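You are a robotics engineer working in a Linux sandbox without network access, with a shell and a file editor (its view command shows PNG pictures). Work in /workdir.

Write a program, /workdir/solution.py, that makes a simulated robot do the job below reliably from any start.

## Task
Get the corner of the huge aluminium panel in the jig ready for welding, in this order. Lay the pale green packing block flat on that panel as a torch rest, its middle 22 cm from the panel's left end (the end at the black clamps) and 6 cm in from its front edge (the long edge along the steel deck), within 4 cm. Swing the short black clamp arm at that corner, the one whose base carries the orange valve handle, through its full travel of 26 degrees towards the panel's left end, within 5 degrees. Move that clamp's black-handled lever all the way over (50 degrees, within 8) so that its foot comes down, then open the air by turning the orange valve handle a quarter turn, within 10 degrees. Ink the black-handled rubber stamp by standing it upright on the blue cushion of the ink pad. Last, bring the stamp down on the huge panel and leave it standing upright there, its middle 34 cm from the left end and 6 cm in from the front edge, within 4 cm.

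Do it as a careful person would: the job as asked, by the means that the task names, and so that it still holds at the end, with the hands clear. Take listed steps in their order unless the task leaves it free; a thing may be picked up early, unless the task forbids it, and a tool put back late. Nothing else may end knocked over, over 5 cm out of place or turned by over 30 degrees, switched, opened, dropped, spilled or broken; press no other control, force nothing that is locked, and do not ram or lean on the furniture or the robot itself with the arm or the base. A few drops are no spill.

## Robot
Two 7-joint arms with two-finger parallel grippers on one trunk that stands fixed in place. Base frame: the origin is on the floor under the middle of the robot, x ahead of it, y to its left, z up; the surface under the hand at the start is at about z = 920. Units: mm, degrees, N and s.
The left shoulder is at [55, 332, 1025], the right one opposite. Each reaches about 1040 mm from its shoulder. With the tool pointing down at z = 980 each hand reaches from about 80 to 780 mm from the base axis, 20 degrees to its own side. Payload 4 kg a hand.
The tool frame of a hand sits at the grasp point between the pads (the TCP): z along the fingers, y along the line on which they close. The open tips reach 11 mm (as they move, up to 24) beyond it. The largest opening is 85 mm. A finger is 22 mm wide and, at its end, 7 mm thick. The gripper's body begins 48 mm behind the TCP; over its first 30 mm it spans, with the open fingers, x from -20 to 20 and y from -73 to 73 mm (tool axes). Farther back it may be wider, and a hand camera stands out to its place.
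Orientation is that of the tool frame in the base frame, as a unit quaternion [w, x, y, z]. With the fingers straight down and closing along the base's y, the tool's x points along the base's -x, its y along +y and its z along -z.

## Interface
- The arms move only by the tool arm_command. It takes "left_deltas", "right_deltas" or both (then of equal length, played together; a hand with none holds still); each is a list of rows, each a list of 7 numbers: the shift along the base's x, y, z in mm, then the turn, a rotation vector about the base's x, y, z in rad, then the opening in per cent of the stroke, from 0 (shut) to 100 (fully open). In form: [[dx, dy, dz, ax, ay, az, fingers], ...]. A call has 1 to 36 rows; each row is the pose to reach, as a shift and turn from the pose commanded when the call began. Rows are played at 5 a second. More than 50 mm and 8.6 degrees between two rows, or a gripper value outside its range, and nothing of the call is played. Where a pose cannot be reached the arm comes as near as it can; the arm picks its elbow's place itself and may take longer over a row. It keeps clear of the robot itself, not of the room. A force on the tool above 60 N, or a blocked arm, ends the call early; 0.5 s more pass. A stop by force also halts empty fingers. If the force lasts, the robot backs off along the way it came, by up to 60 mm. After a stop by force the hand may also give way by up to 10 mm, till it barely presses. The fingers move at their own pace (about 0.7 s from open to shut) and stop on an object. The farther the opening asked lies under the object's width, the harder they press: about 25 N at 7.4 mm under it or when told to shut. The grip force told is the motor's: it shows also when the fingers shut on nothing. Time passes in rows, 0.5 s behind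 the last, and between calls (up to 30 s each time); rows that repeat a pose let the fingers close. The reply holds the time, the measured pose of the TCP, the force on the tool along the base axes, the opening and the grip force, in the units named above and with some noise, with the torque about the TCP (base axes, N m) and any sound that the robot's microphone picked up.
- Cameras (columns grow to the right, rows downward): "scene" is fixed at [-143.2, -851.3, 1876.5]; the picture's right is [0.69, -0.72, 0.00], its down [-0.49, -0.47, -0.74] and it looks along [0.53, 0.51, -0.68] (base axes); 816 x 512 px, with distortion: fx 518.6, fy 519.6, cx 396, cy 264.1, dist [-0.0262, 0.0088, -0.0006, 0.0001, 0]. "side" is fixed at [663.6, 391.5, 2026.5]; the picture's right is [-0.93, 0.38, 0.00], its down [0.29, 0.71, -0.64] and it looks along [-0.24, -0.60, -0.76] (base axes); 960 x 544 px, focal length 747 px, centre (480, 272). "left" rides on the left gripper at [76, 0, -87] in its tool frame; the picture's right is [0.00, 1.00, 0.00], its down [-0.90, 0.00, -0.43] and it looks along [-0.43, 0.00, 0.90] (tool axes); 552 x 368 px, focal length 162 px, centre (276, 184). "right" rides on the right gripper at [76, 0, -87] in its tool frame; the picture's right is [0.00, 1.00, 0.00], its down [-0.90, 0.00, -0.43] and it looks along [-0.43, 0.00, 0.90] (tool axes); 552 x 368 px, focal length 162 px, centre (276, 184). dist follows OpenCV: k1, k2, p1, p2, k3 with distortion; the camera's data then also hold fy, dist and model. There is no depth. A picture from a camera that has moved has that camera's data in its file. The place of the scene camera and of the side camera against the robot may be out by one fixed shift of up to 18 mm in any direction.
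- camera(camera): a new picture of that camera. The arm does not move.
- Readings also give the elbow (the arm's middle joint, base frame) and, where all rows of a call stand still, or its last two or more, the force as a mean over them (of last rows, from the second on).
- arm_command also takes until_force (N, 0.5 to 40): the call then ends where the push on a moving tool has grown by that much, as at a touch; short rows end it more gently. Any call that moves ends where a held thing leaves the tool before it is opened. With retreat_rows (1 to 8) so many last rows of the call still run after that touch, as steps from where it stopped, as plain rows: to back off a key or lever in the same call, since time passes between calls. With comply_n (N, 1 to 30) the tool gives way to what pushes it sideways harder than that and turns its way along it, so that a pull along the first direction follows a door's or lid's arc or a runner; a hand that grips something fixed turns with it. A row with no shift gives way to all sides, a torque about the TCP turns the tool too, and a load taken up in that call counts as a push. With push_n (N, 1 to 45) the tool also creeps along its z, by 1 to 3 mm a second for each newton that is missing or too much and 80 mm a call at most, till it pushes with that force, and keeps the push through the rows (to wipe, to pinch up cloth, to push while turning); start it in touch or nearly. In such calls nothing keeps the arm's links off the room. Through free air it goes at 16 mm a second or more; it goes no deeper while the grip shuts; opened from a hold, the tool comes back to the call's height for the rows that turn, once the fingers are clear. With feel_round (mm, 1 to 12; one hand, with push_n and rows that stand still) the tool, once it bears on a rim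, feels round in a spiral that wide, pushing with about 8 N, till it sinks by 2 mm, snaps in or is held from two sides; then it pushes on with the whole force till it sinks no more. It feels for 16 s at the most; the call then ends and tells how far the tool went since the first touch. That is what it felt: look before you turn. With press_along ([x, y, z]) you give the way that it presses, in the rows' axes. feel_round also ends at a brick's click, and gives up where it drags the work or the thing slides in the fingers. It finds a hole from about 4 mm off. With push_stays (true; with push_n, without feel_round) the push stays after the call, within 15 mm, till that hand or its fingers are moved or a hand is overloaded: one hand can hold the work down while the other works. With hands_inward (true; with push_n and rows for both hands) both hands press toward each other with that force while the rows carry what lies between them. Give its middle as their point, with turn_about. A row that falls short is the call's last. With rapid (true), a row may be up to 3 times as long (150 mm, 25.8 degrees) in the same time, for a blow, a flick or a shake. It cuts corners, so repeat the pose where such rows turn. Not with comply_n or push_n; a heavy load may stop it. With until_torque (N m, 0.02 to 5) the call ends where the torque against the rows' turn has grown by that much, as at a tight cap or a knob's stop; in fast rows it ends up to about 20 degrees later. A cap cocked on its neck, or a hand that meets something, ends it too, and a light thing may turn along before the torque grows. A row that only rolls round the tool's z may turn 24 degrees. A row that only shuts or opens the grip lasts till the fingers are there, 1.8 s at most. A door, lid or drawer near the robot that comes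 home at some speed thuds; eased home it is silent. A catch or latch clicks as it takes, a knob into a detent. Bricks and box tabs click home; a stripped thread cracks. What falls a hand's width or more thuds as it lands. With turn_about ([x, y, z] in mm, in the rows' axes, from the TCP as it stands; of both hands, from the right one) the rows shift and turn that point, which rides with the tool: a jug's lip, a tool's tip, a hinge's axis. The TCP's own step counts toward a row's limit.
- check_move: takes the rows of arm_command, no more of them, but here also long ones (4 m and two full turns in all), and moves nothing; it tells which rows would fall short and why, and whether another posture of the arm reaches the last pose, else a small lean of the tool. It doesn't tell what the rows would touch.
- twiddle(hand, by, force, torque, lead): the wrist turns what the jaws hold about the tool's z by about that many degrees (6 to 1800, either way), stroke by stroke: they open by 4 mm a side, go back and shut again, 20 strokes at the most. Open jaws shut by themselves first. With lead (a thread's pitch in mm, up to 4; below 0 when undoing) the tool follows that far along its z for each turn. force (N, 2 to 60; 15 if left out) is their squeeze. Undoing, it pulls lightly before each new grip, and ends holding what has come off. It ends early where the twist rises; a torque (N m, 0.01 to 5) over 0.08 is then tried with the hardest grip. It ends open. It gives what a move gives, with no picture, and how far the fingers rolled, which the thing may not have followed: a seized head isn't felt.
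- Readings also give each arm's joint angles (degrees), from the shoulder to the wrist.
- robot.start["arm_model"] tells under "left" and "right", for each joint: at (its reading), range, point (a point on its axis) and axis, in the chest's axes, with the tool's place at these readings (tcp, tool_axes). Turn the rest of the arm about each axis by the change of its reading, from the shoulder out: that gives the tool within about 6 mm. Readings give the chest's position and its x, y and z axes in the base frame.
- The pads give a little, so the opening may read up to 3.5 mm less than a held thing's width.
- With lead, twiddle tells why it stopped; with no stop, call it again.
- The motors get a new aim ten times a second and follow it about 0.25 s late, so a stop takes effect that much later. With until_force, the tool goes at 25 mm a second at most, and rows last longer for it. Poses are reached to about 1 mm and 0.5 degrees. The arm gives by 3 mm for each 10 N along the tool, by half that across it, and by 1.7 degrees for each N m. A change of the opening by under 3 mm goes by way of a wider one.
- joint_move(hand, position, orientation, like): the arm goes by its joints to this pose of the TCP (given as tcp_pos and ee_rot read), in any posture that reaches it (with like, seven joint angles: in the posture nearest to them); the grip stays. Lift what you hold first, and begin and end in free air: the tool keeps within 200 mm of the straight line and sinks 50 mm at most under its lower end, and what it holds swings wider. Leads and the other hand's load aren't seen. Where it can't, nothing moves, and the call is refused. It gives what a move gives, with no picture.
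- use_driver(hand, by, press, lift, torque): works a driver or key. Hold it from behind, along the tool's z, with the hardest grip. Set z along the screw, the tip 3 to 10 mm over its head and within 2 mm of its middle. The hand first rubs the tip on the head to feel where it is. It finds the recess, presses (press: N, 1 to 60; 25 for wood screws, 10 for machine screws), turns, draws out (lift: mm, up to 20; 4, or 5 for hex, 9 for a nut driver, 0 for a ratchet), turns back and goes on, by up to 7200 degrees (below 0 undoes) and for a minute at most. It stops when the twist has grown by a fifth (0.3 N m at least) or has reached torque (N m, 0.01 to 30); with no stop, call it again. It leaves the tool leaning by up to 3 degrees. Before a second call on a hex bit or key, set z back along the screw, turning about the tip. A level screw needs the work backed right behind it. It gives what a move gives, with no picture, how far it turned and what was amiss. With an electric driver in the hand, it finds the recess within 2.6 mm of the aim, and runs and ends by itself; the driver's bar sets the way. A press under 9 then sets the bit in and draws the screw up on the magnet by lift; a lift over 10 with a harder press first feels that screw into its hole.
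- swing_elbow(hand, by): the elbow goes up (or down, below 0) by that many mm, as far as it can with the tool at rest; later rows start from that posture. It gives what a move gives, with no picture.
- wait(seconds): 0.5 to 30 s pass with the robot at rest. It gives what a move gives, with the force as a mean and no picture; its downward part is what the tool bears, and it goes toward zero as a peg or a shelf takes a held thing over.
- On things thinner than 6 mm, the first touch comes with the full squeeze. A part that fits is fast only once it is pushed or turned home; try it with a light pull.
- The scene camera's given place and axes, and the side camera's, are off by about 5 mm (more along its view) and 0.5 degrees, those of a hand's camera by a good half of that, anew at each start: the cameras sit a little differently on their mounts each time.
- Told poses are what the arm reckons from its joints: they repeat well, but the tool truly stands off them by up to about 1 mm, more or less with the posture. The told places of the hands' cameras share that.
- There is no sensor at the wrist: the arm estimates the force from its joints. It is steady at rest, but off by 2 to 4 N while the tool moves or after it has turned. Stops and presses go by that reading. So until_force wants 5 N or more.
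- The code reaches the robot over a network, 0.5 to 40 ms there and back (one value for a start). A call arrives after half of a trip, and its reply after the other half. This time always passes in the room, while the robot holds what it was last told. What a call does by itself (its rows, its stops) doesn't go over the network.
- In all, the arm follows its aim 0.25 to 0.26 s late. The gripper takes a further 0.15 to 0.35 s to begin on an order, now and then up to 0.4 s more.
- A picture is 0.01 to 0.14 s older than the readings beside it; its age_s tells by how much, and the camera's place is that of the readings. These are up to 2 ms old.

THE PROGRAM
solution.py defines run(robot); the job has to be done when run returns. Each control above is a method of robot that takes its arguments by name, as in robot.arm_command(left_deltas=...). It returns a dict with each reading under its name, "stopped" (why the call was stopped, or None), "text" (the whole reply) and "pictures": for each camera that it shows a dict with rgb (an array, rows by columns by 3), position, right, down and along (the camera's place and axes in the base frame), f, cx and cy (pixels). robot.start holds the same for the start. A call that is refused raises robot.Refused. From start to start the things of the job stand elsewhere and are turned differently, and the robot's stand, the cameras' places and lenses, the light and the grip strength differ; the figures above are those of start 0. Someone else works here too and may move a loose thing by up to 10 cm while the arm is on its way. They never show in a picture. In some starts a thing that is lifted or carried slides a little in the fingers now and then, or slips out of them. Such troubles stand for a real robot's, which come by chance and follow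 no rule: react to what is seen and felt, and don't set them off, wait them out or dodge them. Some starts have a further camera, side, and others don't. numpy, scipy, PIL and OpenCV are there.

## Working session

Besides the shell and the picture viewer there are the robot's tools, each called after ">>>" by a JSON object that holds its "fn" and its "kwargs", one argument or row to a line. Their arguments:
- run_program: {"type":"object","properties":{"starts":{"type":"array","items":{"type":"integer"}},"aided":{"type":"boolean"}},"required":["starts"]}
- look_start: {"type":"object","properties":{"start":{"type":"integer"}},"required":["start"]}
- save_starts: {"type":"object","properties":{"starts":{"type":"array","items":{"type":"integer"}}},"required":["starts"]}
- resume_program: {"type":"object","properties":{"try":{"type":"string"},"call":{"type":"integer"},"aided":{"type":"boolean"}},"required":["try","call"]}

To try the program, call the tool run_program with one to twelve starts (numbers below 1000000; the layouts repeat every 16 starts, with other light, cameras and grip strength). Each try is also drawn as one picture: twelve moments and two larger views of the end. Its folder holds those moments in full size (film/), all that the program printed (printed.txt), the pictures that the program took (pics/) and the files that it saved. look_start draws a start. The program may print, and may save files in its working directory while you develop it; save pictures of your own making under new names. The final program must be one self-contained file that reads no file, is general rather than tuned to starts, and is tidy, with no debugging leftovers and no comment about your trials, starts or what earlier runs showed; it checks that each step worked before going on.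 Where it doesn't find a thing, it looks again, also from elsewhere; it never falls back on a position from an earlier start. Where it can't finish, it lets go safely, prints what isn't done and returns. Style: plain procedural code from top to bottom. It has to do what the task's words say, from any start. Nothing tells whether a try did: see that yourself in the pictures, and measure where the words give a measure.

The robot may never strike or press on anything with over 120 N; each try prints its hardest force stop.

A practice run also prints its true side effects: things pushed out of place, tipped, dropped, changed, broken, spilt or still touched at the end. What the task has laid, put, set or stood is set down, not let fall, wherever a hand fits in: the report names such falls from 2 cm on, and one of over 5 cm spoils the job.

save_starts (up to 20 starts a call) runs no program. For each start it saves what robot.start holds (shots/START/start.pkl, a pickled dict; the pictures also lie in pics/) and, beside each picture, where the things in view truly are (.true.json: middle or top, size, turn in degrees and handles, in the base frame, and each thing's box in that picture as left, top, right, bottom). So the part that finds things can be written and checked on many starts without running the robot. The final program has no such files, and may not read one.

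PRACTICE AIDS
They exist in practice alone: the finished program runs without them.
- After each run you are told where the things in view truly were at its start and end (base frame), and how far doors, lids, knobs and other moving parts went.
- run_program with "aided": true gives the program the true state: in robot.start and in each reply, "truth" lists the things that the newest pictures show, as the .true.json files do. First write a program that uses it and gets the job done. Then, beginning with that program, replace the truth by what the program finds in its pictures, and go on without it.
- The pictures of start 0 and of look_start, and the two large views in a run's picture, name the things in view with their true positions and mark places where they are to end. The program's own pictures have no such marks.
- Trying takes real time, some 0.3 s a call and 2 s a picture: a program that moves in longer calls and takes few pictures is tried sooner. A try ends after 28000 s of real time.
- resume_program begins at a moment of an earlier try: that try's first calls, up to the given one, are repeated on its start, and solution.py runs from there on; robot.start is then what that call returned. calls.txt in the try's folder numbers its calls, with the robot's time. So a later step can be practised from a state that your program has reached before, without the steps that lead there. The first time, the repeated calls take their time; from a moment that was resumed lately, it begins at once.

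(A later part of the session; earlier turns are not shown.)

```bash
cd /workdir; grep -v "camera\|^{'name" runs/005_start0/printed.txt | sed "s/{'until_force': /U/; s/stopped in row/STOP/; s/(right hand).*asked.*//" | cut -c1-190 | head -125
```

```text
plan block 1077 54.499999999999986 49.999999999999986 [ 38. -27. 117. 123. -30.  57. 119.]
   # 5 joint dq4  t 3.1 p [346.3, -460.4, 1057.6] F [1.5, 0.5, 2.9] T [-0.01, 0.25, 0.24] gap 85.2 0.0 q [59, -20, 92, 107, -8, 72, 141] cpu 0.6
   # 6 joint dq1  t 5.0 p [270.5, -583.5, 998.4] F [-0.3, 1.0, 2.6] T [-0.07, 0.2, 0.17] gap 85.2 0.0 q [38, -27, 118, 122, -30, 57, 119] 
   # 8 arm_c 3  t 6.5 p [284.1, -578.7, 976.4] F [-1.2, -0.4, 3.0] T [0.11, 0.16, 0.26] gap 66.0 0.0 q [41, -30, 118, 125, -30, 51, 119] 
   # 10 arm_c 3 U12} t 8.6 p [303.2, -572.5, 944.7] F [0.6, 0.1, 0.8] T [-0.21, 0.16, 0.07] gap 66.4 0.2 q [47, -34, 121, 128, -31, 42, 121] 
   # 11 arm_c 5  t 10.7 p [303.0, -572.2, 944.6] F [0.5, -0.1, 1.1] T [-0.13, 0.13, 0.08] gap 37.6 24.6 q [47, -34, 120, 128, -31, 42, 120] 
   # 13 arm_c 5  t 12.5 p [303.5, -572.7, 981.5] F [1.5, 0.7, -0.2] T [-0.07, 0.2, -0.01] gap 37.6 24.4 q [43, -28, 117, 126, -33, 49, 118] 
   # 15 arm_c 28  t 18.6 p [719.0, -429.5, 981.8] F [1.1, 0.3, 0.2] T [-0.17, -0.08, 0.04] gap 37.6 24.5 q [129, -58, 131, 60, -11, 64, 87] 
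   # 17 arm_c 10 U6} t 21.3 p [719.0, -428.5, 967.4] F [0.3, 0.0, 1.2] T [-0.12, 0.12, 0.2] gap 37.6 24.7 q [128, -59, 131, 62, -10, 63, 87]  STOP 10 
   # 19 arm_c 5  t 23.4 p [719.0, -428.5, 967.4] F [0.1, -0.2, 0.2] T [-0.03, 0.09, 0.2] gap 56.4 0.1 q [128, -59, 131, 62, -10, 63, 87] 
   # 20 arm_c 6  t 25.1 p [700.8, -458.6, 1021.5] F [-0.8, -0.4, -0.5] T [0.07, 0.09, -0.01] gap 56.4 0.0 q [125, -56, 128, 57, -9, 71, 85] 
plan arm 214 0.0 [[ 0.44  0.76  0.48]
 [-0.24 -0.41  0.88]
 [ 0.87 -0.5  -0.  ]] [104. -64. 116.  84. -40.  66.  82.]
   # 22 joint dq4  t 27.3 p [554.4, -461.0, 1017.9] F [0.1, -1.0, 0.0] T [0.01, 0.16, 0.0] gap 56.4 0.1 q [110, -63, 110, 68, 0, 84, 94] 
   # 23 joint dq4  t 29.9 p [611.1, -431.2, 1108.3] F [-0.2, -1.9, 0.9] T [-0.41, 0.1, 0.13] gap 56.4 0.0 q [103, -66, 112, 84, -35, 64, 79] 
   # 24 arm_c 5  t 32.2 p [611.6, -430.7, 1108.4] F [0.1, -2.5, 1.2] T [-0.33, -0.02, 0.17] gap 0.0 19.9 q [103, -66, 112, 84, -35, 64, 79] 
angles [-26.0, 0.0, 0.0]
   # 26 arm_c 4 U12} t 34.9 p [635.1, -388.8, 1107.4] F [-6.9, -5.8, 0.3] T [0.07, 0.04, -0.07] gap 0.0 14.7 q [107, -66, 110, 87, -37, 56, 80] 
angles [-25.6, 0.0, 0.0]
   # 28 arm_c 5  t 36.5 p [635.4, -388.4, 1107.4] F [-6.2, -5.4, 0.2] T [0.09, 0.05, -0.09] gap 0.0 19.7 q [107, -66, 110, 87, -37, 56, 80] 
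   # 29 arm_c 6 U20} t 38.2 p [649.6, -371.8, 1107.5] F [-4.1, -9.5, -0.7] T [-0.29, 0.07, -0.04] gap 0.0 19.7 q [111, -67, 112, 82, -36, 60, 79] 
angles [-20.9, 0.1, 0.0]
   # 31 arm_c 5 U20} t 39.8 p [659.9, -358.5, 1107.7] F [-0.9, -10.1, -1.4] T [0.28, -0.08, 0.18] gap 0.0 20.5 q [115, -68, 112, 77, -34, 64, 76] 
angles [-17.3, 0.2, 0.0]
   # 33 arm_c 5 U20} t 41.3 p [668.7, -345.4, 1107.4] F [0.4, -9.7, -1.3] T [-0.34, 0.14, 0.09] gap 0.0 19.8 q [119, -69, 112, 72, -33, 68, 75] 
angles [-14.0, 0.2, 0.0]
   # 35 arm_c 5 U20} t 42.9 p [677.5, -330.2, 1107.3] F [0.2, -11.9, -1.8] T [-0.21, 0.0, -0.21] gap 0.0 20.4 q [123, -70, 113, 66, -31, 72, 73] 
angles [-10.2, 0.2, 0.0]
   # 37 arm_c 5 U20} t 44.5 p [684.1, -314.5, 1108.3] F [3.6, -10.6, -1.4] T [-0.27, -0.08, 0.02] gap 0.0 20.8 q [127, -71, 114, 61, -30, 76, 71] 
angles [-6.6, 0.3, 0.0]
   # 39 arm_c 5 U20} t 46.0 p [690.0, -299.3, 1108.1] F [3.5, -12.0, -2.1] T [0.04, -0.15, -0.24] gap 0.0 20.6 q [131, -73, 114, 55, -29, 80, 69] 
angles [-3.1, 0.3, 0.0]
   # 41 arm_c 5 U20} t 47.6 p [694.9, -285.3, 1108.1] F [3.2, -14.0, -1.9] T [-0.01, 0.11, 0.32] gap 0.0 20.5 q [136, -74, 114, 49, -28, 85, 67] 
angles [0.0, 0.3, 0.0]
   # 43 arm_c 5 U20} t 49.2 p [695.6, -285.4, 1108.0] F [-1.0, -3.3, -0.2] T [-0.02, -0.04, 0.19] gap 0.0 20.0 q [137, -75, 113, 45, -26, 89, 65]  STOP 5 
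angles [0.0, 0.3, 0.0]
   # 45 arm_c 5  t 50.7 p [695.6, -285.4, 1108.0] F [-0.3, -2.8, -0.4] T [-0.03, -0.03, 0.13] gap 0.0 20.3 q [137, -75, 113, 45, -26, 88, 65] 
   # 46 arm_c 6  t 52.5 p [694.2, -338.7, 1108.1] F [0.1, 0.1, 1.2] T [-0.31, 0.07, -0.18] gap 0.0 20.1 q [137, -78, 112, 35, -24, 98, 62] 
angles [0.0, 0.3, 0.0]
plan lever 321 10.388493735613794 [[ 0.35  0.93  0.14]
 [-0.27 -0.04  0.96]
 [ 0.9  -0.37  0.24]] [131. -72. 103.  54. -36.  79.  69.]
   # 49 joint dq3  t 54.6 p [686.7, -306.3, 1251.7] F [0.1, 1.7, 1.4] T [-0.17, -0.14, -0.23] gap 0.0 20.5 q [130, -72, 100, 53, -33, 78, 67] 
   # 50 arm_c 5  t 56.9 p [686.8, -305.8, 1251.3] F [0.3, 0.9, 1.8] T [-0.21, -0.02, -0.15] gap 50.0 0.0 q [130, -72, 99, 53, -33, 78, 67] 
angles [0.0, 0.3, 0.0]
   # 52 arm_c 4 U12} t 59.7 p [694.9, -253.5, 1264.5] F [-1.0, -2.2, -0.9] T [0.03, -0.09, -0.07] gap 50.0 0.0 q [133, -70, 100, 57, -35, 72, 69] 
angles [0.0, 0.3, 0.0]
   # 54 arm_c 5  t 61.8 p [696.2, -253.7, 1264.0] F [1.3, -2.7, -0.8] T [0.06, -0.23, -0.07] gap 23.2 24.8 q [133, -70, 99, 57, -35, 71, 69] 
   # 55 arm_c 7 U20} t 63.8 p [704.8, -253.6, 1258.1] F [-1.6, 0.3, 0.7] T [0.01, 0.34, 0.13] gap 23.2 25.0 q [134, -70, 101, 56, -36, 71, 63] 
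angles [-0.0, 5.1, 0.0]
   # 57 arm_c 7 U20} t 65.7 p [716.5, -254.2, 1248.5] F [-0.6, 1.5, 2.4] T [0.03, 0.23, 0.22] gap 23.2 24.9 q [134, -70, 103, 56, -36, 70, 56] 
angles [-0.0, 12.5, 0.0]
   # 59 arm_c 7 U20} t 67.7 p [726.2, -254.7, 1238.4] F [-3.5, 1.3, 4.9] T [-0.14, 0.43, -0.27] gap 23.2 25.4 q [135, -69, 105, 55, -36, 69, 51] 
angles [-0.0, 19.4, 0.0]
   # 61 arm_c 7 U20} t 69.6 p [735.2, -255.0, 1226.1] F [-1.4, -0.7, 1.8] T [-0.14, 0.22, -0.13] gap 23.2 25.0 q [135, -69, 108, 55, -38, 69, 46] 
angles [-0.0, 26.8, 0.0]
   # 63 arm_c 7 U20} t 72.3 p [741.5, -255.3, 1214.5] F [-2.1, 2.0, -0.8] T [0.25, 0.11, -0.28] gap 23.2 25.0 q [135, -69, 109, 55, -38, 68, 40] 
angles [-0.0, 33.2, 0.0]
   # 65 arm_c 7 U20} t 74.3 p [746.7, -255.9, 1202.6] F [0.0, 1.9, 0.3] T [-0.34, -0.04, 0.11] gap 23.2 24.9 q [136, -68, 111, 55, -38, 68, 34] 
angles [-0.0, 39.5, 0.0]
   # 67 arm_c 7 U20} t 76.3 p [750.7, -256.0, 1189.2] F [1.5, 2.3, -1.7] T [0.34, -0.25, 0.18] gap 23.2 24.9 q [136, -68, 112, 56, -38, 67, 28] 
angles [-0.1, 46.3, 0.0]
   # 69 arm_c 7 U20} t 78.2 p [751.9, -256.1, 1181.3] F [0.1, -0.2, 8.6] T [-0.36, -0.11, -0.03] gap 23.2 24.6 q [136, -67, 115, 56, -40, 67, 23] 
angles [-0.1, 50.0, 0.0]
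   # 71 arm_c 5  t 81.6 p [751.5, -255.8, 1180.1] F [0.2, -0.4, 0.5] T [-0.3, 0.03, 0.0] gap 49.6 0.1 q [136, -67, 115, 56, -39, 67, 22] 
   # 72 arm_c 6  t 83.3 p [735.9, -308.0, 1171.2] F [0.6, -1.3, -0.2] T [-0.04, 0.02, 0.15] gap 49.6 0.1 q [132, -68, 115, 54, -37, 73, 21] 
angles [-0.1, 50.0, 0.0]
plan valve 51 22.03246422242984 [[ 0.09  0.87  0.49]
 [ 0.98 -0.   -0.17]
 [-0.15  0.5  -0.85]] [120.  -8.  47.  97.  37.  90.  14.]
   # 75 joint dq17  t 85.2 p [704.2, -337.8, 1331.1] F [-1.4, -0.7, 0.4] T [-0.12, 0.01, -0.29] gap 49.6 0.1 q [126, -57, 113, 57, -52, 71, 35] 
   # 76 joint dq20  t 87.1 p [414.5, -124.6, 1405.8] F [1.1, -0.6, -2.4] T [0.37, 0.18, 0.03] gap 49.6 0.1 q [119, -33, 93, 72, -45, 86, 44] 
   # 77 joint dq3  t 89.7 p [158.8, -47.9, 1276.2] F [1.1, 0.0, -0.6] T [0.11, 0.28, -0.01] gap 49.6 0.1 q [118, -24, 52, 86, -16, 88, 35] 
   # 78 joint dq7  t 93.0 p [332.3, -124.4, 1169.1] F [-0.1, 1.6, -2.5] T [-0.02, 0.05, -0.08] gap 49.6 0.2 q [112, -6, 41, 97, 36, 88, 15] 
   # 79 arm_c 5  t 95.0 p [332.3, -124.5, 1169.1] F [0.1, 1.5, -2.5] T [0.01, 0.07, -0.08] gap 41.6 0.1 q [112, -6, 41, 97, 36, 88, 15] 
angles [-0.1, 50.0, 0.0]
   # 81 arm_c 4 U12} t 97.7 p [358.6, -134.1, 1121.6] F [1.2, -0.2, 0.8] T [-0.07, 0.31, 0.06] gap 41.6 0.2 q [108, -5, 45, 104, 36, 77, 16] 
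angles [-0.1, 50.0, 0.0]
   # 83 arm_c 5  t 99.9 p [358.1, -134.0, 1121.8] F [-0.6, 0.7, 0.3] T [-0.22, -0.02, 0.09] gap 18.0 23.8 q [108, -5, 45, 104, 36, 77, 16] 
   # 84 arm_c 11 U20} t 102.6 p [349.7, -136.3, 1122.0] F [-2.6, 1.3, 0.0] T [0.12, 0.1, -0.4] gap 18.0 24.4 q [112, -13, 42, 108, 40, 77, 20] 
angles [-0.1, 50.0, 10.5]
   # 86 arm_c 11 U20} t 105.4 p [340.5, -140.4, 1122.0] F [-6.0, -1.4, 0.4] T [0.18, -0.17, -0.38] gap 18.0 24.8 q [114, -21, 39, 113, 44, 76, 26] 
angles [-0.1, 50.0, 22.7]
   # 88 arm_c 11 U20} t 108.1 p [332.9, -146.0, 1122.0] F [-3.7, -3.7, -0.3] T [0.5, 0.34, -0.32] gap 18.0 24.9 q [116, -28, 36, 116, 46, 77, 33] 
angles [-0.1, 50.0, 34.3]
   # 90 arm_c 11 U20} t 110.9 p [326.3, -153.4, 1122.0] F [-4.7, -0.2, -0.3] T [-0.01, 0.23, -0.42] gap 18.4 25.0 q [118, -36, 33, 118, 47, 77, 43] 
angles [-0.1, 50.0, 46.5]
   # 92 arm_c 11 U20} t 113.7 p [321.3, -161.6, 1122.0] F [-3.9, -1.7, -1.6] T [0.01, 0.45, -0.63] gap 18.4 24.6 q [121, -43, 32, 118, 47, 80, 54] 
angles [-0.1, 50.0, 58.2]
   # 94 arm_c 11 U20} t 116.4 p [318.8, -171.0, 1122.1] F [-6.4, -2.5, -3.0] T [0.18, 0.0, -0.26] gap 18.0 24.5 q [124, -51, 32, 117, 46, 83, 65] 
angles [-0.1, 50.0, 70.1]
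   # 96 arm_c 11 U20} t 119.2 p [317.5, -180.4, 1122.1] F [-5.9, -0.7, -1.9] T [-0.38, 0.17, -0.21] gap 18.0 25.4 q [127, -57, 31, 115, 45, 87, 76] 
angles [-0.1, 50.0, 81.5]
   # 98 arm_c 11 U20} t 121.9 p [318.5, -187.7, 1122.2] F [-3.4, 4.2, -2.8] T [0.09, 0.6, -0.4] gap 19.2 24.7 q [131, -63, 31, 112, 44, 92, 87] 
angles [-0.1, 50.0, 90.0]
   # 100 arm_c 5  t 124.5 p [318.7, -187.7, 1122.3] F [1.9, -0.7, 0.5] T [0.18, 0.32, 0.25] gap 42.4 0.0 q [131, -63, 31, 112, 44, 92, 87] 
   # 101 arm_c 6  t 126.2 p [311.9, -217.4, 1170.8] F [1.1, -2.0, -0.6] T [0.24, 0.25, -0.05] gap 42.4 0.2 q [128, -60, 26, 104, 40, 98, 92] 
angles [-0.1, 50.0, 90.0]
plan stamp 1354 2.6999999999999993 0.0 [112. -33. 113.  80.  30.  86.  89.]
   # 106 joint dq1  t 128.5 p [342.2, -267.5, 1355.3] F [-0.5, 0.7, 0.6] T [-0.25, 0.11, -0.26] gap 42.4 0.2 q [110, -64, 16, 91, 40, 83, 98] cpu 0.6
   # 107 joint dq14  t 131.0 p [542.1, -315.8, 1305.5] F [-0.4, 0.1, 2.7] T [-0.29, 0.28, 0.01] gap 42.4 0.0 q [108, -54, 56, 74, 27, 74, 96] 
   # 108 joint dq0  t 132.8 p [687.8, -470.2, 1203.4] F [-1.6, -0.4, 2.6] T [0.08, 0.06, 0.09] gap 42.4 0.1 q [118, -56, 77, 56, 42, 76, 76] 
   # 109 joint dq4  t 135.1 p [469.9, -543.6, 1055.9] F [0.0, 1.4, 1.0] T [-0.13, 0.07, 0.06] gap 42.4 0.0 q [110, -34, 109, 79, 32, 88, 86] 
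   # 111 arm_c 3  t 136.4 p [469.6, -544.3, 1027.8] F [0.1, 2.2, 1.4] T [-0.2, 0.04, 0.23] gap 60.4 0.0 q [109, -36, 109, 83, 34, 83, 85] 
   # 113 arm_c 4 U12} t 138.6 p [470.8, -543.6, 986.1] F [0.4, -2.1, -0.6] T [0.37, 0.02, -0.11] gap 60.4 0.0 q [110, -38, 111, 89, 36, 77, 83] 
   # 114 arm_c 5  t 140.7 p [470.7, -543.7, 986.3] F [0.3, -2.2, -0.2] T [0.39, 0.04, -0.07] gap 26.8 24.4 q [110, -38, 111, 89, 36, 77, 83] 
   # 116 arm_c 4  t 142.1 p [469.9, -544.3, 1015.9] F [0.3, -1.8, -1.0] T [0.26, 0.07, -0.09] gap 26.8 24.6 q [110, -36, 110, 85, 34, 81, 84] 
   # 118 arm_c 13  t 145.3 p [444.4, -776.2, 1015.9] F [0.3, -0.1, 0.9] T [0.15, 0.09, -0.1] gap 26.8 25.1 q [107, -49, 121, 53, 40, 93, 88] 
   # 120 arm_c 11 U6} t 148.1 p [445.3, -775.8, 1000.2] F [-0.1, -2.1, 0.0] T [0.07, 0.05, -0.12] gap 26.8 24.8 q [106, -50, 121, 56, 40, 91, 87]  STOP 11 
   # 122 arm_c 5  t 150.1 p [445.3, -775.8, 1000.2] F [0.0, -2.1, -0.4] T [0.06, 0.07, -0.1] gap 43.6 0.0 q [106, -50, 121, 56, 40, 91, 87] 
   # 123 arm_c 6  t 151.8 p [445.1, -776.1, 1070.6] F [-0.9, -1.3, -1.6] T [-0.09, -0.02, -0.08] gap 43.6 0.1 q [110, -48, 120, 43, 41, 102, 91] 
plan stamp 3929 13.399999999999999 15.000000000000018 [ 98. -48. 118.  50.  28.  93.  66.]
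   # 126 joint dq1  t 154.7 p [433.5, -782.0, 1068.8] F [-1.2, -1.3, -2.4] T [0.16, -0.13, 0.05] gap 43.6 0.2 q [98, -48, 117, 49, 28, 93, 65] cpu 0.8
   # 128 arm_c 3  t 156.2 p [437.2, -780.7, 1039.7] F [-1.2, -2.2, -1.2] T [-0.06, -0.08, 0.16] gap 59.6 0.1 q [96, -49, 116, 55, 29, 88, 64] 
   # 130 arm_c 4 U12} t 158.4 p [443.3, -776.4, 1000.3] F [0.9, 0.1, 0.2] T [0.06, -0.03, 0.0] gap 59.6 0.1 q [95, -50, 116, 61, 30, 82, 62] 
   # 131 arm_c 5  t 160.5 p [443.3, -776.4, 1000.3] F [1.0, 0.0, -0.1] T [0.1, -0.01, 0.02] gap 27.2 24.9 q [95, -50, 116, 61, 30, 82, 62] 
   # 133 arm_c 4  t 161.9 p [444.2, -777.3, 1023.0] F [0.8, 0.6, -2.4] T [0.2, -0.01, -0.2] gap 27.2 24.8 q [96, -50, 116, 57, 30, 86, 63] 
   # 135 arm_c 20  t 166.4 p [722.3, -539.7, 1022.7] F [1.0, 1.0, -0.4] T [0.1, -0.07, -0.21] gap 27.2 24.4 q [142, -54, 127, 39, 35, 84, 22] 
   # 137 arm_c 10 U6} t 169.1 p [722.5, -540.7, 1009.1] F [-1.1, -0.4, 1.5] T [-0.05, -0.11, 0.16] gap 27.2 24.4 q [140, -54, 126, 42, 35, 81, 21]  STOP 10 
   # 139 arm_c 5  t 171.1 p [722.5, -540.6, 1009.1] F [-1.2, -0.1, 0.0] T [0.09, -0.12, 0.2] gap 44.0 0.0 q [140, -54, 126, 42, 35, 81, 21] 
   # 140 arm_c 6  t 172.8 p [712.0, -542.6, 1077.0] F [0.8, 0.1, 0.3] T [0.01, 0.15, 0.19] gap 44.0 0.0 q [143, -53, 125, 30, 36, 92, 24] 
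```

```bash
cd /workdir && grep "joint\|plan" runs/005_start2/printed.txt | sed 's/F \[.*gap/gap/' | cut -c1-150; ls runs/005_start2/film
```

```text
plan block 367 41.44191827774047 30.00000000000003 [-54.  11. -33. 112.  30.  80.  44.]
   # 5 joint dq5  t 5.3 p [205.3, -601.2, 1056.0] gap 85.1 0.1 q [-52, 7, -4, 99, 14, 84, -31] cpu 0.6
   # 6 joint dq4  t 9.9 p [230.4, -559.6, 1010.2] gap 85.1 0.0 q [-50, 10, -28, 111, 29, 79, 44] 
plan block 315 45.54868164062499 30.00000000000003 [-48.  15. -32. 107.  30.  83.  39.]
   # 20 joint dq3  t 32.1 p [442.1, -483.4, 1012.2] gap 60.0 0.1 q [-35, 27, -16, 79, 1, 87, -17] cpu 0.6
   # 21 joint dq2  t 35.8 p [267.1, -550.6, 1010.8] gap 60.0 0.1 q [-46, 14, -29, 107, 29, 82, 40] 
plan arm 71 0.0 [[-0.23 -0.85  0.48]
   # 37 joint dq0  t 59.4 p [689.7, -615.0, 1093.4] gap 56.3 0.1 q [-50, 38, -12, 68, -50, 58, -68] cpu 0.5
   # 38 joint dq2  t 61.7 p [563.8, -882.9, 1119.4] gap 56.3 0.0 q [-70, 32, -16, 84, -76, 26, -62] 
   # 39 joint dq1  t 64.3 p [704.2, -687.3, 1189.5] gap 56.3 0.0 q [-62, 38, -22, 72, -71, 49, -71] 
   # 40 joint dq0  t 66.3 p [720.7, -489.6, 1245.8] gap 56.3 0.0 q [-53, 43, -28, 59, -65, 72, -80] 
   # 41 joint dq0  t 68.6 p [621.9, -466.5, 1146.0] gap 56.3 0.0 q [-58, 43, -25, 78, -65, 82, -69] 
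   # 42 joint dq1  t 70.2 p [511.3, -431.4, 1108.4] gap 56.3 0.0 q [-65, 43, -22, 97, -65, 92, -58] 
plan lever 103 10.388493735613796 [[-0.35 -0.93  0.14]
   # 68 joint dq0  t 94.8 p [587.4, -306.4, 1251.9] gap 0.0 29.5 q [-46, 46, -31, 77, -75, 98, -87] 
plan valve 19 15.588121146707817 [[-0.06 -0.98  0.16]
   # 94 joint dq1  t 124.2 p [650.3, -352.4, 1343.2] gap 50.4 0.1 q [-38, 30, -12, 55, -70, 90, -150] cpu 0.6
   # 95 joint dq3  t 126.0 p [563.9, -330.7, 1562.7] gap 50.4 0.0 q [-36, 15, -4, 30, -65, 89, -167] 
   # 96 joint dq6  t 128.4 p [412.6, -77.5, 1424.2] gap 50.4 0.1 q [-5, 5, -15, 47, -39, 98, -167] 
   # 97 joint dq4  t 130.7 p [180.0, -43.3, 1308.7] gap 50.4 0.0 q [30, -4, -20, 63, -15, 108, -166] 
   # 98 joint dq2  t 133.1 p [254.3, -112.5, 1174.1] gap 50.4 0.0 q [49, 6, -18, 81, 19, 107, -157] 
plan stamp 1345 8.2 0.0 [  6.  26.  69.  86. -25.  84. -70.]
   # 126 joint dq103  t 175.3 p [305.3, -330.9, 1189.1] gap 42.4 0.0 q [96, 5, 40, 112, 48, 109, 42] cpu 1.3 stopped (right hand): the force on the to
00_0s.png
01_18s.png
02_32s.png
03_50s.png
04_62s.png
05_82s.png
06_93s.png
07_112s.png
08_122s.png
09_146s.png
10_162s.png
11_175s.png
```

View /workdir/runs/005_start2/film.png

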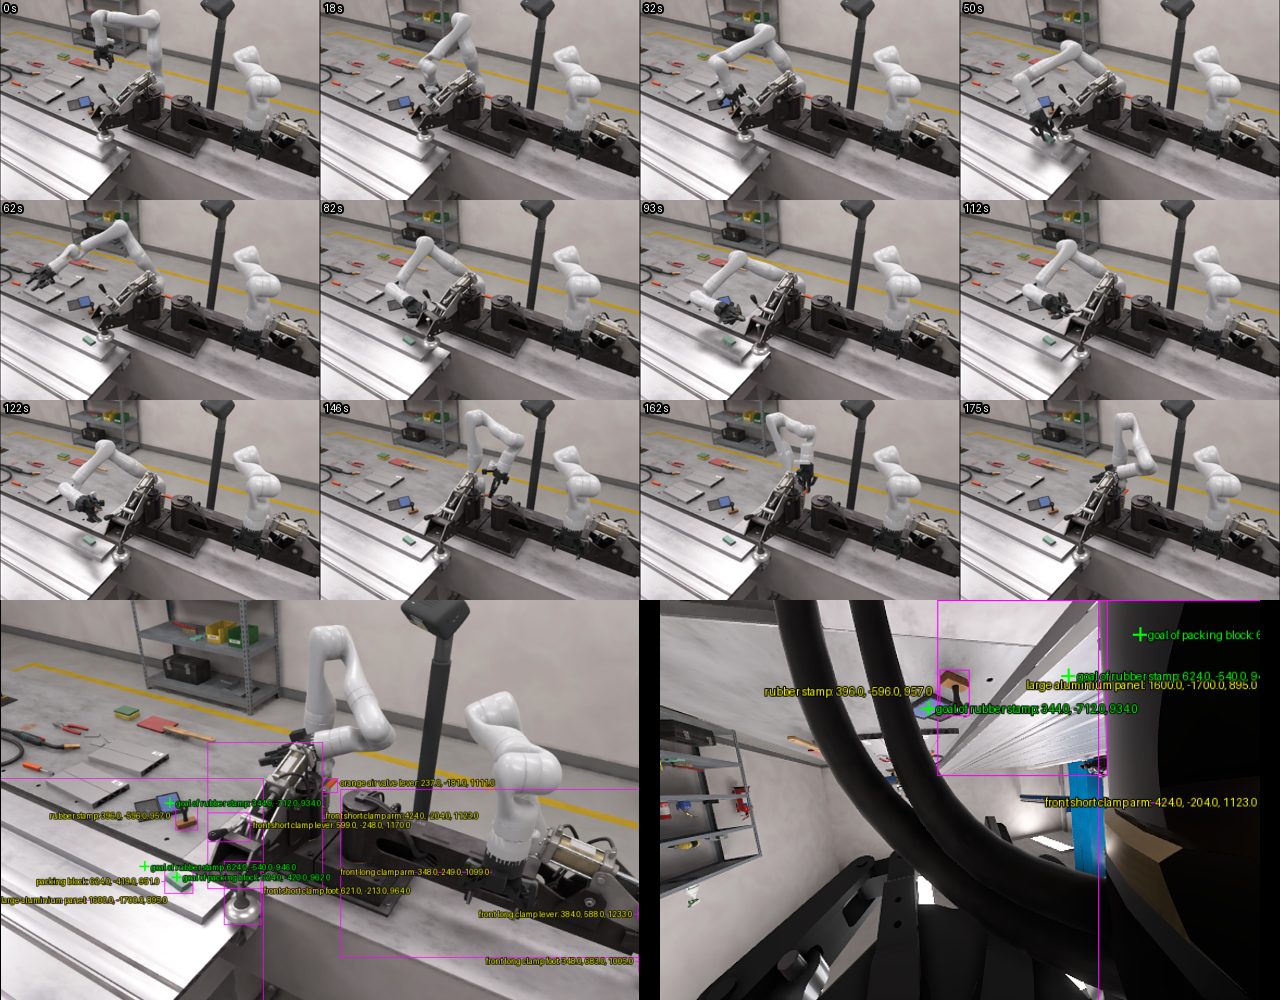

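```bash
cd /workdir && ls -la . src dev runs && cat src/a_head.py
```

```text
.:
total 60
drwxr-xr-x  8 agent agent  4096 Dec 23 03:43 .
drwxr-xr-x 22 root  root   4096 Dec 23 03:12 ..
drwxr-xr-x  2 agent agent  4096 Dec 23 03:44 dev
drwxr-xr-x  2 agent agent  4096 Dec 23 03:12 pics
drwxr-xr-x  6 agent agent  4096 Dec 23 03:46 runs
drwxr-xr-x 38 agent agent  4096 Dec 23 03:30 shots
-rw-r--r--  1 agent agent 28255 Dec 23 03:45 solution.py
drwxr-xr-x  2 agent agent  4096 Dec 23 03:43 src
drwxr-xr-x  3 agent agent  4096 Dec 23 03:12 start0

dev:
total 13076
drwxr-xr-x 2 agent agent    4096 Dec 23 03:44 .
drwxr-xr-x 8 agent agent    4096 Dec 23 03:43 ..
-rw-r--r-- 1 agent agent    6059 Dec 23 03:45 aided.py
-rw-r--r-- 1 agent agent   17007 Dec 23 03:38 ba.pkl
-rw-r--r-- 1 agent agent    3895 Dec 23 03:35 ba.py
-rw-r--r-- 1 agent agent 2409396 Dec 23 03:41 c.png
-rw-r--r-- 1 agent agent 1898305 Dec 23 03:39 c2.png
-rw-r--r-- 1 agent agent     322 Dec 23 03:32 crops.py
-rw-r--r-- 1 agent agent     546 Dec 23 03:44 dbg.py
-rw-r--r-- 1 agent agent    1711 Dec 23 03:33 exp1.py
-rw-r--r-- 1 agent agent    2888 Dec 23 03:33 kin.py
-rw-r--r-- 1 agent agent    3315 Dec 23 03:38 lib.py
-rw-r--r-- 1 agent agent 3404171 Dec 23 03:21 m1.png
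-rw-r--r-- 1 agent agent 2671135 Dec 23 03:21 m2.png
-rw-r--r-- 1 agent agent 2894276 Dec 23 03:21 m3.png
-rw-r--r-- 1 agent agent     461 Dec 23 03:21 mont.py
-rw-r--r-- 1 agent agent     613 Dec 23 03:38 o1.py
-rw-r--r-- 1 agent agent     451 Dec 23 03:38 o2.py
-rw-r--r-- 1 agent agent     873 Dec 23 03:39 o3.py
-rw-r--r-- 1 agent agent    1751 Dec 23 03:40 o4.py
-rw-r--r-- 1 agent agent    1941 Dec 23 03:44 off1.py
-rw-r--r-- 1 agent agent    1714 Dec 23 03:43 spy.py
-rw-r--r-- 1 agent agent     638 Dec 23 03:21 summ.py
-rw-r--r-- 1 agent agent    1000 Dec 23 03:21 summ2.py

runs:
total 24
drwxr-xr-x 6 agent agent 4096 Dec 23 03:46 .
drwxr-xr-x 8 agent agent 4096 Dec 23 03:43 ..
drwxr-xr-x 3 agent agent 4096 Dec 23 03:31 003_start1
drwxr-xr-x 4 agent agent 4096 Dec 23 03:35 004_start2
drwxr-xr-x 4 agent agent 4096 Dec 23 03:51 005_start0
drwxr-xr-x 4 agent agent 4096 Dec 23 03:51 005_start2

src:
total 32
drwxr-xr-x 2 agent agent  4096 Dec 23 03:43 .
drwxr-xr-x 8 agent agent  4096 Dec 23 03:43 ..
-rw-r--r-- 1 agent agent 12103 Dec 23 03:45 a_head.py
-rw-r--r-- 1 agent agent  8379 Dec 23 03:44 b_move.py
"""Gets the panel's corner ready for welding: block, clamp arm, lever, valve, ink, stamp.

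The jig is located in the pictures, and one arm then does all the steps. Every motion is
planned against a simple model of the arm and the jig, and every step is checked by feel
and with the hand's camera. Lengths are in mm; poses are 4 x 4 matrices in the base frame.
"""
from itertools import product
from types import SimpleNamespace

import cv2
import numpy as np
from scipy.optimize import least_squares
from scipy.spatial.transform import Rotation

X, Y, Z = np.eye(3)

# The jig's own frame: origin on the floor under the short clamp's pillar, x towards the
# panel, y towards the long clamp. A bar is (one end, other end, width, height).
DECK_Z = 920                      # top of the deck and of the beam
STRIP_Z = 943                     # top of the panel along its front edge
PANEL_FRONT, PANEL_LEFT = 225, 0  # x of the panel's front edge, y of its left end
BLOCK_GOAL = (PANEL_FRONT + 60, PANEL_LEFT - 220, STRIP_Z)
STAMP_GOAL = (PANEL_FRONT + 60, PANEL_LEFT - 340, STRIP_Z)
SURFACE_BARS = [
    ((-3000, 0, 720), (3000, 0, 720), 6000, 400),       # the level of deck and beam
    ((225, -1540, 903), (2300, -1540, 903), 2910, 80),  # the panel's raised parts
]
FIXED_BARS = [
    ((-45, -2000, 915), (-45, -695, 915), 390, 56),     # test pieces on the deck
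    ((-405, -1250, 925), (-405, -570, 925), 120, 76),   # brush and pads on the deck
    ((0, -135, 920), (0, 305, 920), 200, 44),           # base plate
    ((0, -108, 970), (0, 270, 970), 178, 100),          # base
    ((-45, 0, 1100), (45, 0, 1100), 90, 190),           # short clamp's pillar
    ((-80, -80, 1100), (-10, -30, 1100), 36, 190),      # its hoses
    ((-90, 19, 1066), (-60, 19, 1066), 32, 112),        # valve body
    ((9, 123, 1100), (9, 213, 1100), 90, 190),          # long clamp's pillar
    ((2, 160, 1110), (2, 330, 1110), 126, 200),         # its hoses
    ((9, 168, 1065), (9, 940, 1065), 86, 170),          # long clamp's arm
    ((9, 535, 1200), (9, 800, 1200), 130, 160),         # its cylinder
    ((45, 755, 1240), (45, 815, 1240), 28, 166),        # its lever
]
# The short clamp arm, in its own frame: x along the arm from the pillar.
ARM_HEADING, ARM_TRAVEL = -28.6, 26
ARM_PUSH_POINT = (262, -41, 1108)
ARM_BARS = [
    ((0, 0, 1132), (137, 0, 1132), 102, 204),           # cheeks
    ((120, 0, 1198), (200, 0, 1155), 86, 62),           # piston rod and links
    ((130, 0, 1096), (284, 0, 1096), 84, 102),          # body and nose
    ((262, 0, 1138), (324, 0, 1072), 84, 38),           # tip of the nose
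    ((-18, 0, 1265), (131, 0, 1217), 66, 78),           # air cylinder
    ((35, 45, 1220), (100, 45, 1220), 60, 150),         # its hoses
    ((244, 0, 1022), (320, 0, 1022), 76, 72),           # foot
]
# The lever, in its own frame: origin on its axle, axes as the arm's while it is up.
LEVER_PIVOT, LEVER_TRAVEL = (199.5, -35.8, 1163), 50
KNOB_NECK, KNOB_BALL = np.array([42, 0, 61]), np.array([59, 0, 103])
LEVER_BARS = [((5, 0, 5), KNOB_NECK, 14, 18), (KNOB_NECK, (64, 0, 115), 25, 25)]
# The valve handle, in its own frame: origin on its spindle, x along the handle.
VALVE_PIVOT, VALVE_TRAVEL = (-74, 19, 1112), 90
VALVE_BARS = [((0, 0, 0), (66, 0, 0), 19, 9)]

# Loose things, each in its own frame: origin in the middle of its underside, x along it.
THING_BARS = {
    "block": [((-36, 0, 8), (36, 0, 8), 40, 16)],
    "stamp": [((-31, 0, 11), (31, 0, 11), 28, 22), ((-14, 0, 48), (14, 0, 48), 28, 54)],
    "pad": [((-55, 0, 8), (55, 0, 8), 216, 16)],
}
STAMP_KNOB = 60                   # height of the middle of the stamp's knob
CUSHION_TOP = 14

# The robot: its mast and head as bars, its hand as balls (x, y, z, radius) in the tool frame.
TRUNK_BARS = [((-87, 0, 1100), (-23, 0, 1100), 64, 800), ((-125, 0, 1545), (75, 0, 1545), 230, 170)]
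HAND_BALLS = [(0, 0, z, 42) for z in (-110, -140, -175, -210, -245, -280)] + [
    (0, -22, -72, 26), (0, 22, -72, 26), (0, -48, -88, 23), (0, 48, -88, 23),
    (-42, 0, -95, 20), (-42, 0, -118, 20), (80, 0, -98, 28), (55, 0, -120, 18),
    (60, -28, -162, 28), (60, 28, -162, 28)]
FULL_GAP = 85.0
SAFE_FORCE = 25                   # ends a move that should meet nothing


# ---------------------------------------------------------------- geometry

def unit(v):
    return v / np.linalg.norm(v, axis=-1, keepdims=True)


def shift(v):
    pose = np.eye(4)
    pose[:3, 3] = v
    return pose


def turn(axis, degrees):
    pose = np.eye(4)
    pose[:3, :3] = cv2.Rodrigues(np.radians(degrees) * axis)[0]
    return pose


def apply(poses, points):
    """Points (n, 3) carried by one pose or by an array of poses."""
    return np.asarray(points) @ np.swapaxes(poses[..., :3, :3], -1, -2) + poses[..., None, :3, 3]


def place(pose, point):
    return pose[:3, :3] @ point + pose[:3, 3]


def heading(pose):
    return np.degrees(np.arctan2(pose[1, 0], pose[0, 0]))


def wrap(angle, period=360):
    return (angle + period / 2) % period - period / 2


def difference(a, b):
    """Shift and rotation vector, in base axes, from the poses a to the poses b."""
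    spin = b[..., :3, :3] @ np.swapaxes(a[..., :3, :3], -1, -2)
    vector = Rotation.from_matrix(spin.reshape(-1, 3, 3)).as_rotvec().reshape(spin.shape[:-1])
    return b[..., :3, 3] - a[..., :3, 3], vector


def apart(a, b):
    """Distance and angle in degrees between poses."""
    step, spin = difference(a, b)
    return np.linalg.norm(step, axis=-1), np.degrees(np.linalg.norm(spin, axis=-1))


def between(a, b, share):
    step, spin = difference(a, b)
    pose = shift(a[:3, 3] + share * step)
    pose[:3, :3] = cv2.Rodrigues(share * spin)[0] @ a[:3, :3]
    return pose


# ---------------------------------------------------------------- model of the room

def hinge_pose(cell, part, angle=None):
    """Frame of a moving part, that many degrees into its travel (default: as last seen)."""
    angle = cell.angles[part] if angle is None else angle
    if part == "arm":
        return cell.jig @ turn(Z, ARM_HEADING + angle)
    if part == "lever":
        return hinge_pose(cell, "arm") @ shift(LEVER_PIVOT) @ turn(Y, angle)
    return cell.jig @ shift(VALVE_PIVOT) @ turn(Z, 90 + angle)


def boxes_of(pose, bars):
    """Bars as boxes: (middle, axes, half sizes)."""
    boxes = []
    for one_end, other_end, width, height in bars:
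        a, b = apply(pose, [one_end, other_end])
        along = unit(b - a)
        across = unit(np.cross(Z, along) + 1e-9 * Y)
        axes = np.column_stack([along, across, np.cross(along, across)])
        boxes.append(((a + b) / 2, axes, np.array([np.linalg.norm(b - a), width, height]) / 2))
    return boxes


def obstacles(cell, without=(), **angles):
    """Boxes round all that the arm must miss, with moving parts at the given angles."""
    state = SimpleNamespace(jig=cell.jig, angles={**cell.angles, **angles})
    groups = {"surfaces": (cell.jig, SURFACE_BARS), "fixed": (cell.jig, FIXED_BARS),
              "arm": (hinge_pose(state, "arm"), ARM_BARS),
              "lever": (hinge_pose(state, "lever"), LEVER_BARS),
              "valve": (hinge_pose(state, "valve"), VALVE_BARS),
              "robot": (np.eye(4), TRUNK_BARS + idle_arm_bars(cell))}
    groups.update({name: (pose, THING_BARS[name]) for name, pose in cell.things.items()})
    return [box for name, group in groups.items() if name not in without for box in boxes_of(*group)]


def idle_arm_bars(cell):
    hand = "left" if cell.hand == "right" else "right"
    tool, points, _ = forward(cell.arms[hand], joints(cell, hand)[None])
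    shoulder, elbow, wrist = points[0, [1, 3, 5]]
    return [(shoulder, elbow, 150, 150), (elbow, wrist, 150, 150),
            (place(tool[0], -370 * Z), place(tool[0], 30 * Z), 200, 200)]


def clearance(balls, boxes):
    """Least distance of balls (..., n, 4) from boxes with slightly rounded edges."""
    flat = np.ascontiguousarray(balls.reshape(-1, 4).T, dtype=np.float32)
    least = np.full(flat.shape[1], np.inf, np.float32)
    for middle, axes, half in boxes:
        rounding = min(10.0, float(half.min()))
        out = np.abs(np.float32(axes.T) @ flat[:3] - np.float32(middle @ axes)[:, None])
        out = np.maximum(out - np.float32(half - rounding)[:, None], 0)
        least = np.minimum(least, np.sqrt((out * out).sum(0)) - rounding)
    return (least - flat[3]).reshape(balls.shape[:-1]).min(-1)


# ---------------------------------------------------------------- model of the arm

def read_arm(start, hand):
    model = start["arm_model"][hand]
    chest = shift(start["chest position"])
    chest[:3, :3] = np.transpose(start["chest axes"])
    tool = shift(model["tcp"])
    tool[:3, :3] = Rotation.from_matrix(np.transpose(model["tool_axes"])).as_matrix()
    low, high = np.radians(model["range"]).T
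    return SimpleNamespace(at=np.radians(model["at"]), low=low, high=high, tool=chest @ tool,
                           points=apply(chest, model["point"]),
                           axes=unit(np.array(model["axis"]) @ chest[:3, :3].T))


def forward(arm, q):
    """Tool poses, joint points and joint axes for the postures q (n, 7)."""
    pose = np.tile(np.eye(4), (len(q), 1, 1))
    points, axes = np.zeros((2, len(q), 7, 3))
    for j, (point, axis) in enumerate(zip(arm.points, arm.axes)):
        points[:, j] = pose[:, :3, :3] @ point + pose[:, :3, 3]
        axes[:, j] = pose[:, :3, :3] @ axis
        twist = np.zeros((4, 4))
        twist[:3] = np.column_stack([np.cross(np.eye(3), axis), np.cross(point, axis)])
        angle = (q[:, j] - arm.at[j])[:, None, None]
        pose = pose @ (np.eye(4) + np.sin(angle) * twist + (1 - np.cos(angle)) * (twist @ twist))
    return pose @ arm.tool, points, axes


def inverse(arm, targets, q, rounds):
    """Postures near q for the target poses, and which of them got there."""
    for _ in range(rounds):
        tool, points, axes = forward(arm, q)
        step, spin = difference(tool, targets)
        error = np.hstack([step / 300, spin])
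        jacobian = np.concatenate([np.cross(axes, tool[:, None, :3, 3] - points) / 300, axes], 2)
        square = np.swapaxes(jacobian, 1, 2) @ jacobian + 2e-4 * np.eye(6)
        change = (jacobian @ np.linalg.solve(square, error[..., None]))[..., 0]
        q = q + change / np.maximum(1, np.abs(change).max(1, keepdims=True) / 0.6)
    return q, np.linalg.norm(error, axis=1) < 0.004


def tip_reach(gap):
    """How far the fingertips stand beyond the TCP at this opening."""
    return 24.4 - 13.4 * (max(gap - 10, 0) / 75) ** 2.2


def carried_balls(poses, balls):
    balls = np.array(balls, float)
    middles = apply(poses, balls[:, :3])
    return np.concatenate([middles, np.broadcast_to(balls[:, 3:], middles.shape[:-1] + (1,))], -1)


def finger_balls(gap):
    shape = [(x, 4, back, 7) for x, back in product((-5, 5), (5, 18, 31))] + [(0, 9, 46, 15), (0, 17, 62, 20)]
    return [(x, side * (gap / 2 + out), tip_reach(gap) - back, radius)
            for side in (-1, 1) for x, out, back, radius in shape]


def arm_room(arm, q, boxes):
    """Clearance of the arm's links, and the degrees that its joints have left."""
    tool, points, axes = forward(arm, q)
    shoulder, elbow, wrist = points[:, 1], points[:, 3], points[:, 5]
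    links = [(shoulder + s * (elbow - shoulder), 54) for s in (0.3, 0.45, 0.6, 0.73, 0.86)]
    links += [(elbow + s * (wrist - elbow), 47) for s in (0.45, 0.58, 0.71, 0.84)]
    links += [(elbow + s * (wrist - elbow) + out * axes[:, 3], 50)
              for s, out in ((0, -15), (0, 35), (0.15, 25), (0.3, 15))]
    links += [(wrist + out * axes[:, 5], 45) for out in (-20, 20)]
    balls = np.stack([np.column_stack([p, np.full(len(q), radius)]) for p, radius in links], 1)
    column = np.stack([points[:, 0], shoulder, points[:, 2]], 1)
    hand = apply(tool, [(0, 0, 0), (30, 0, -110)])
    own = np.linalg.norm(column[:, :, None] - hand[:, None], axis=-1).min((1, 2)) - 150
    left = np.degrees(np.minimum(q - arm.low, arm.high - q)) / (2, 1, 2, 1.5, 2, 1, 2)
    return np.minimum(clearance(balls, boxes) - 4, own), left.min(1)
```

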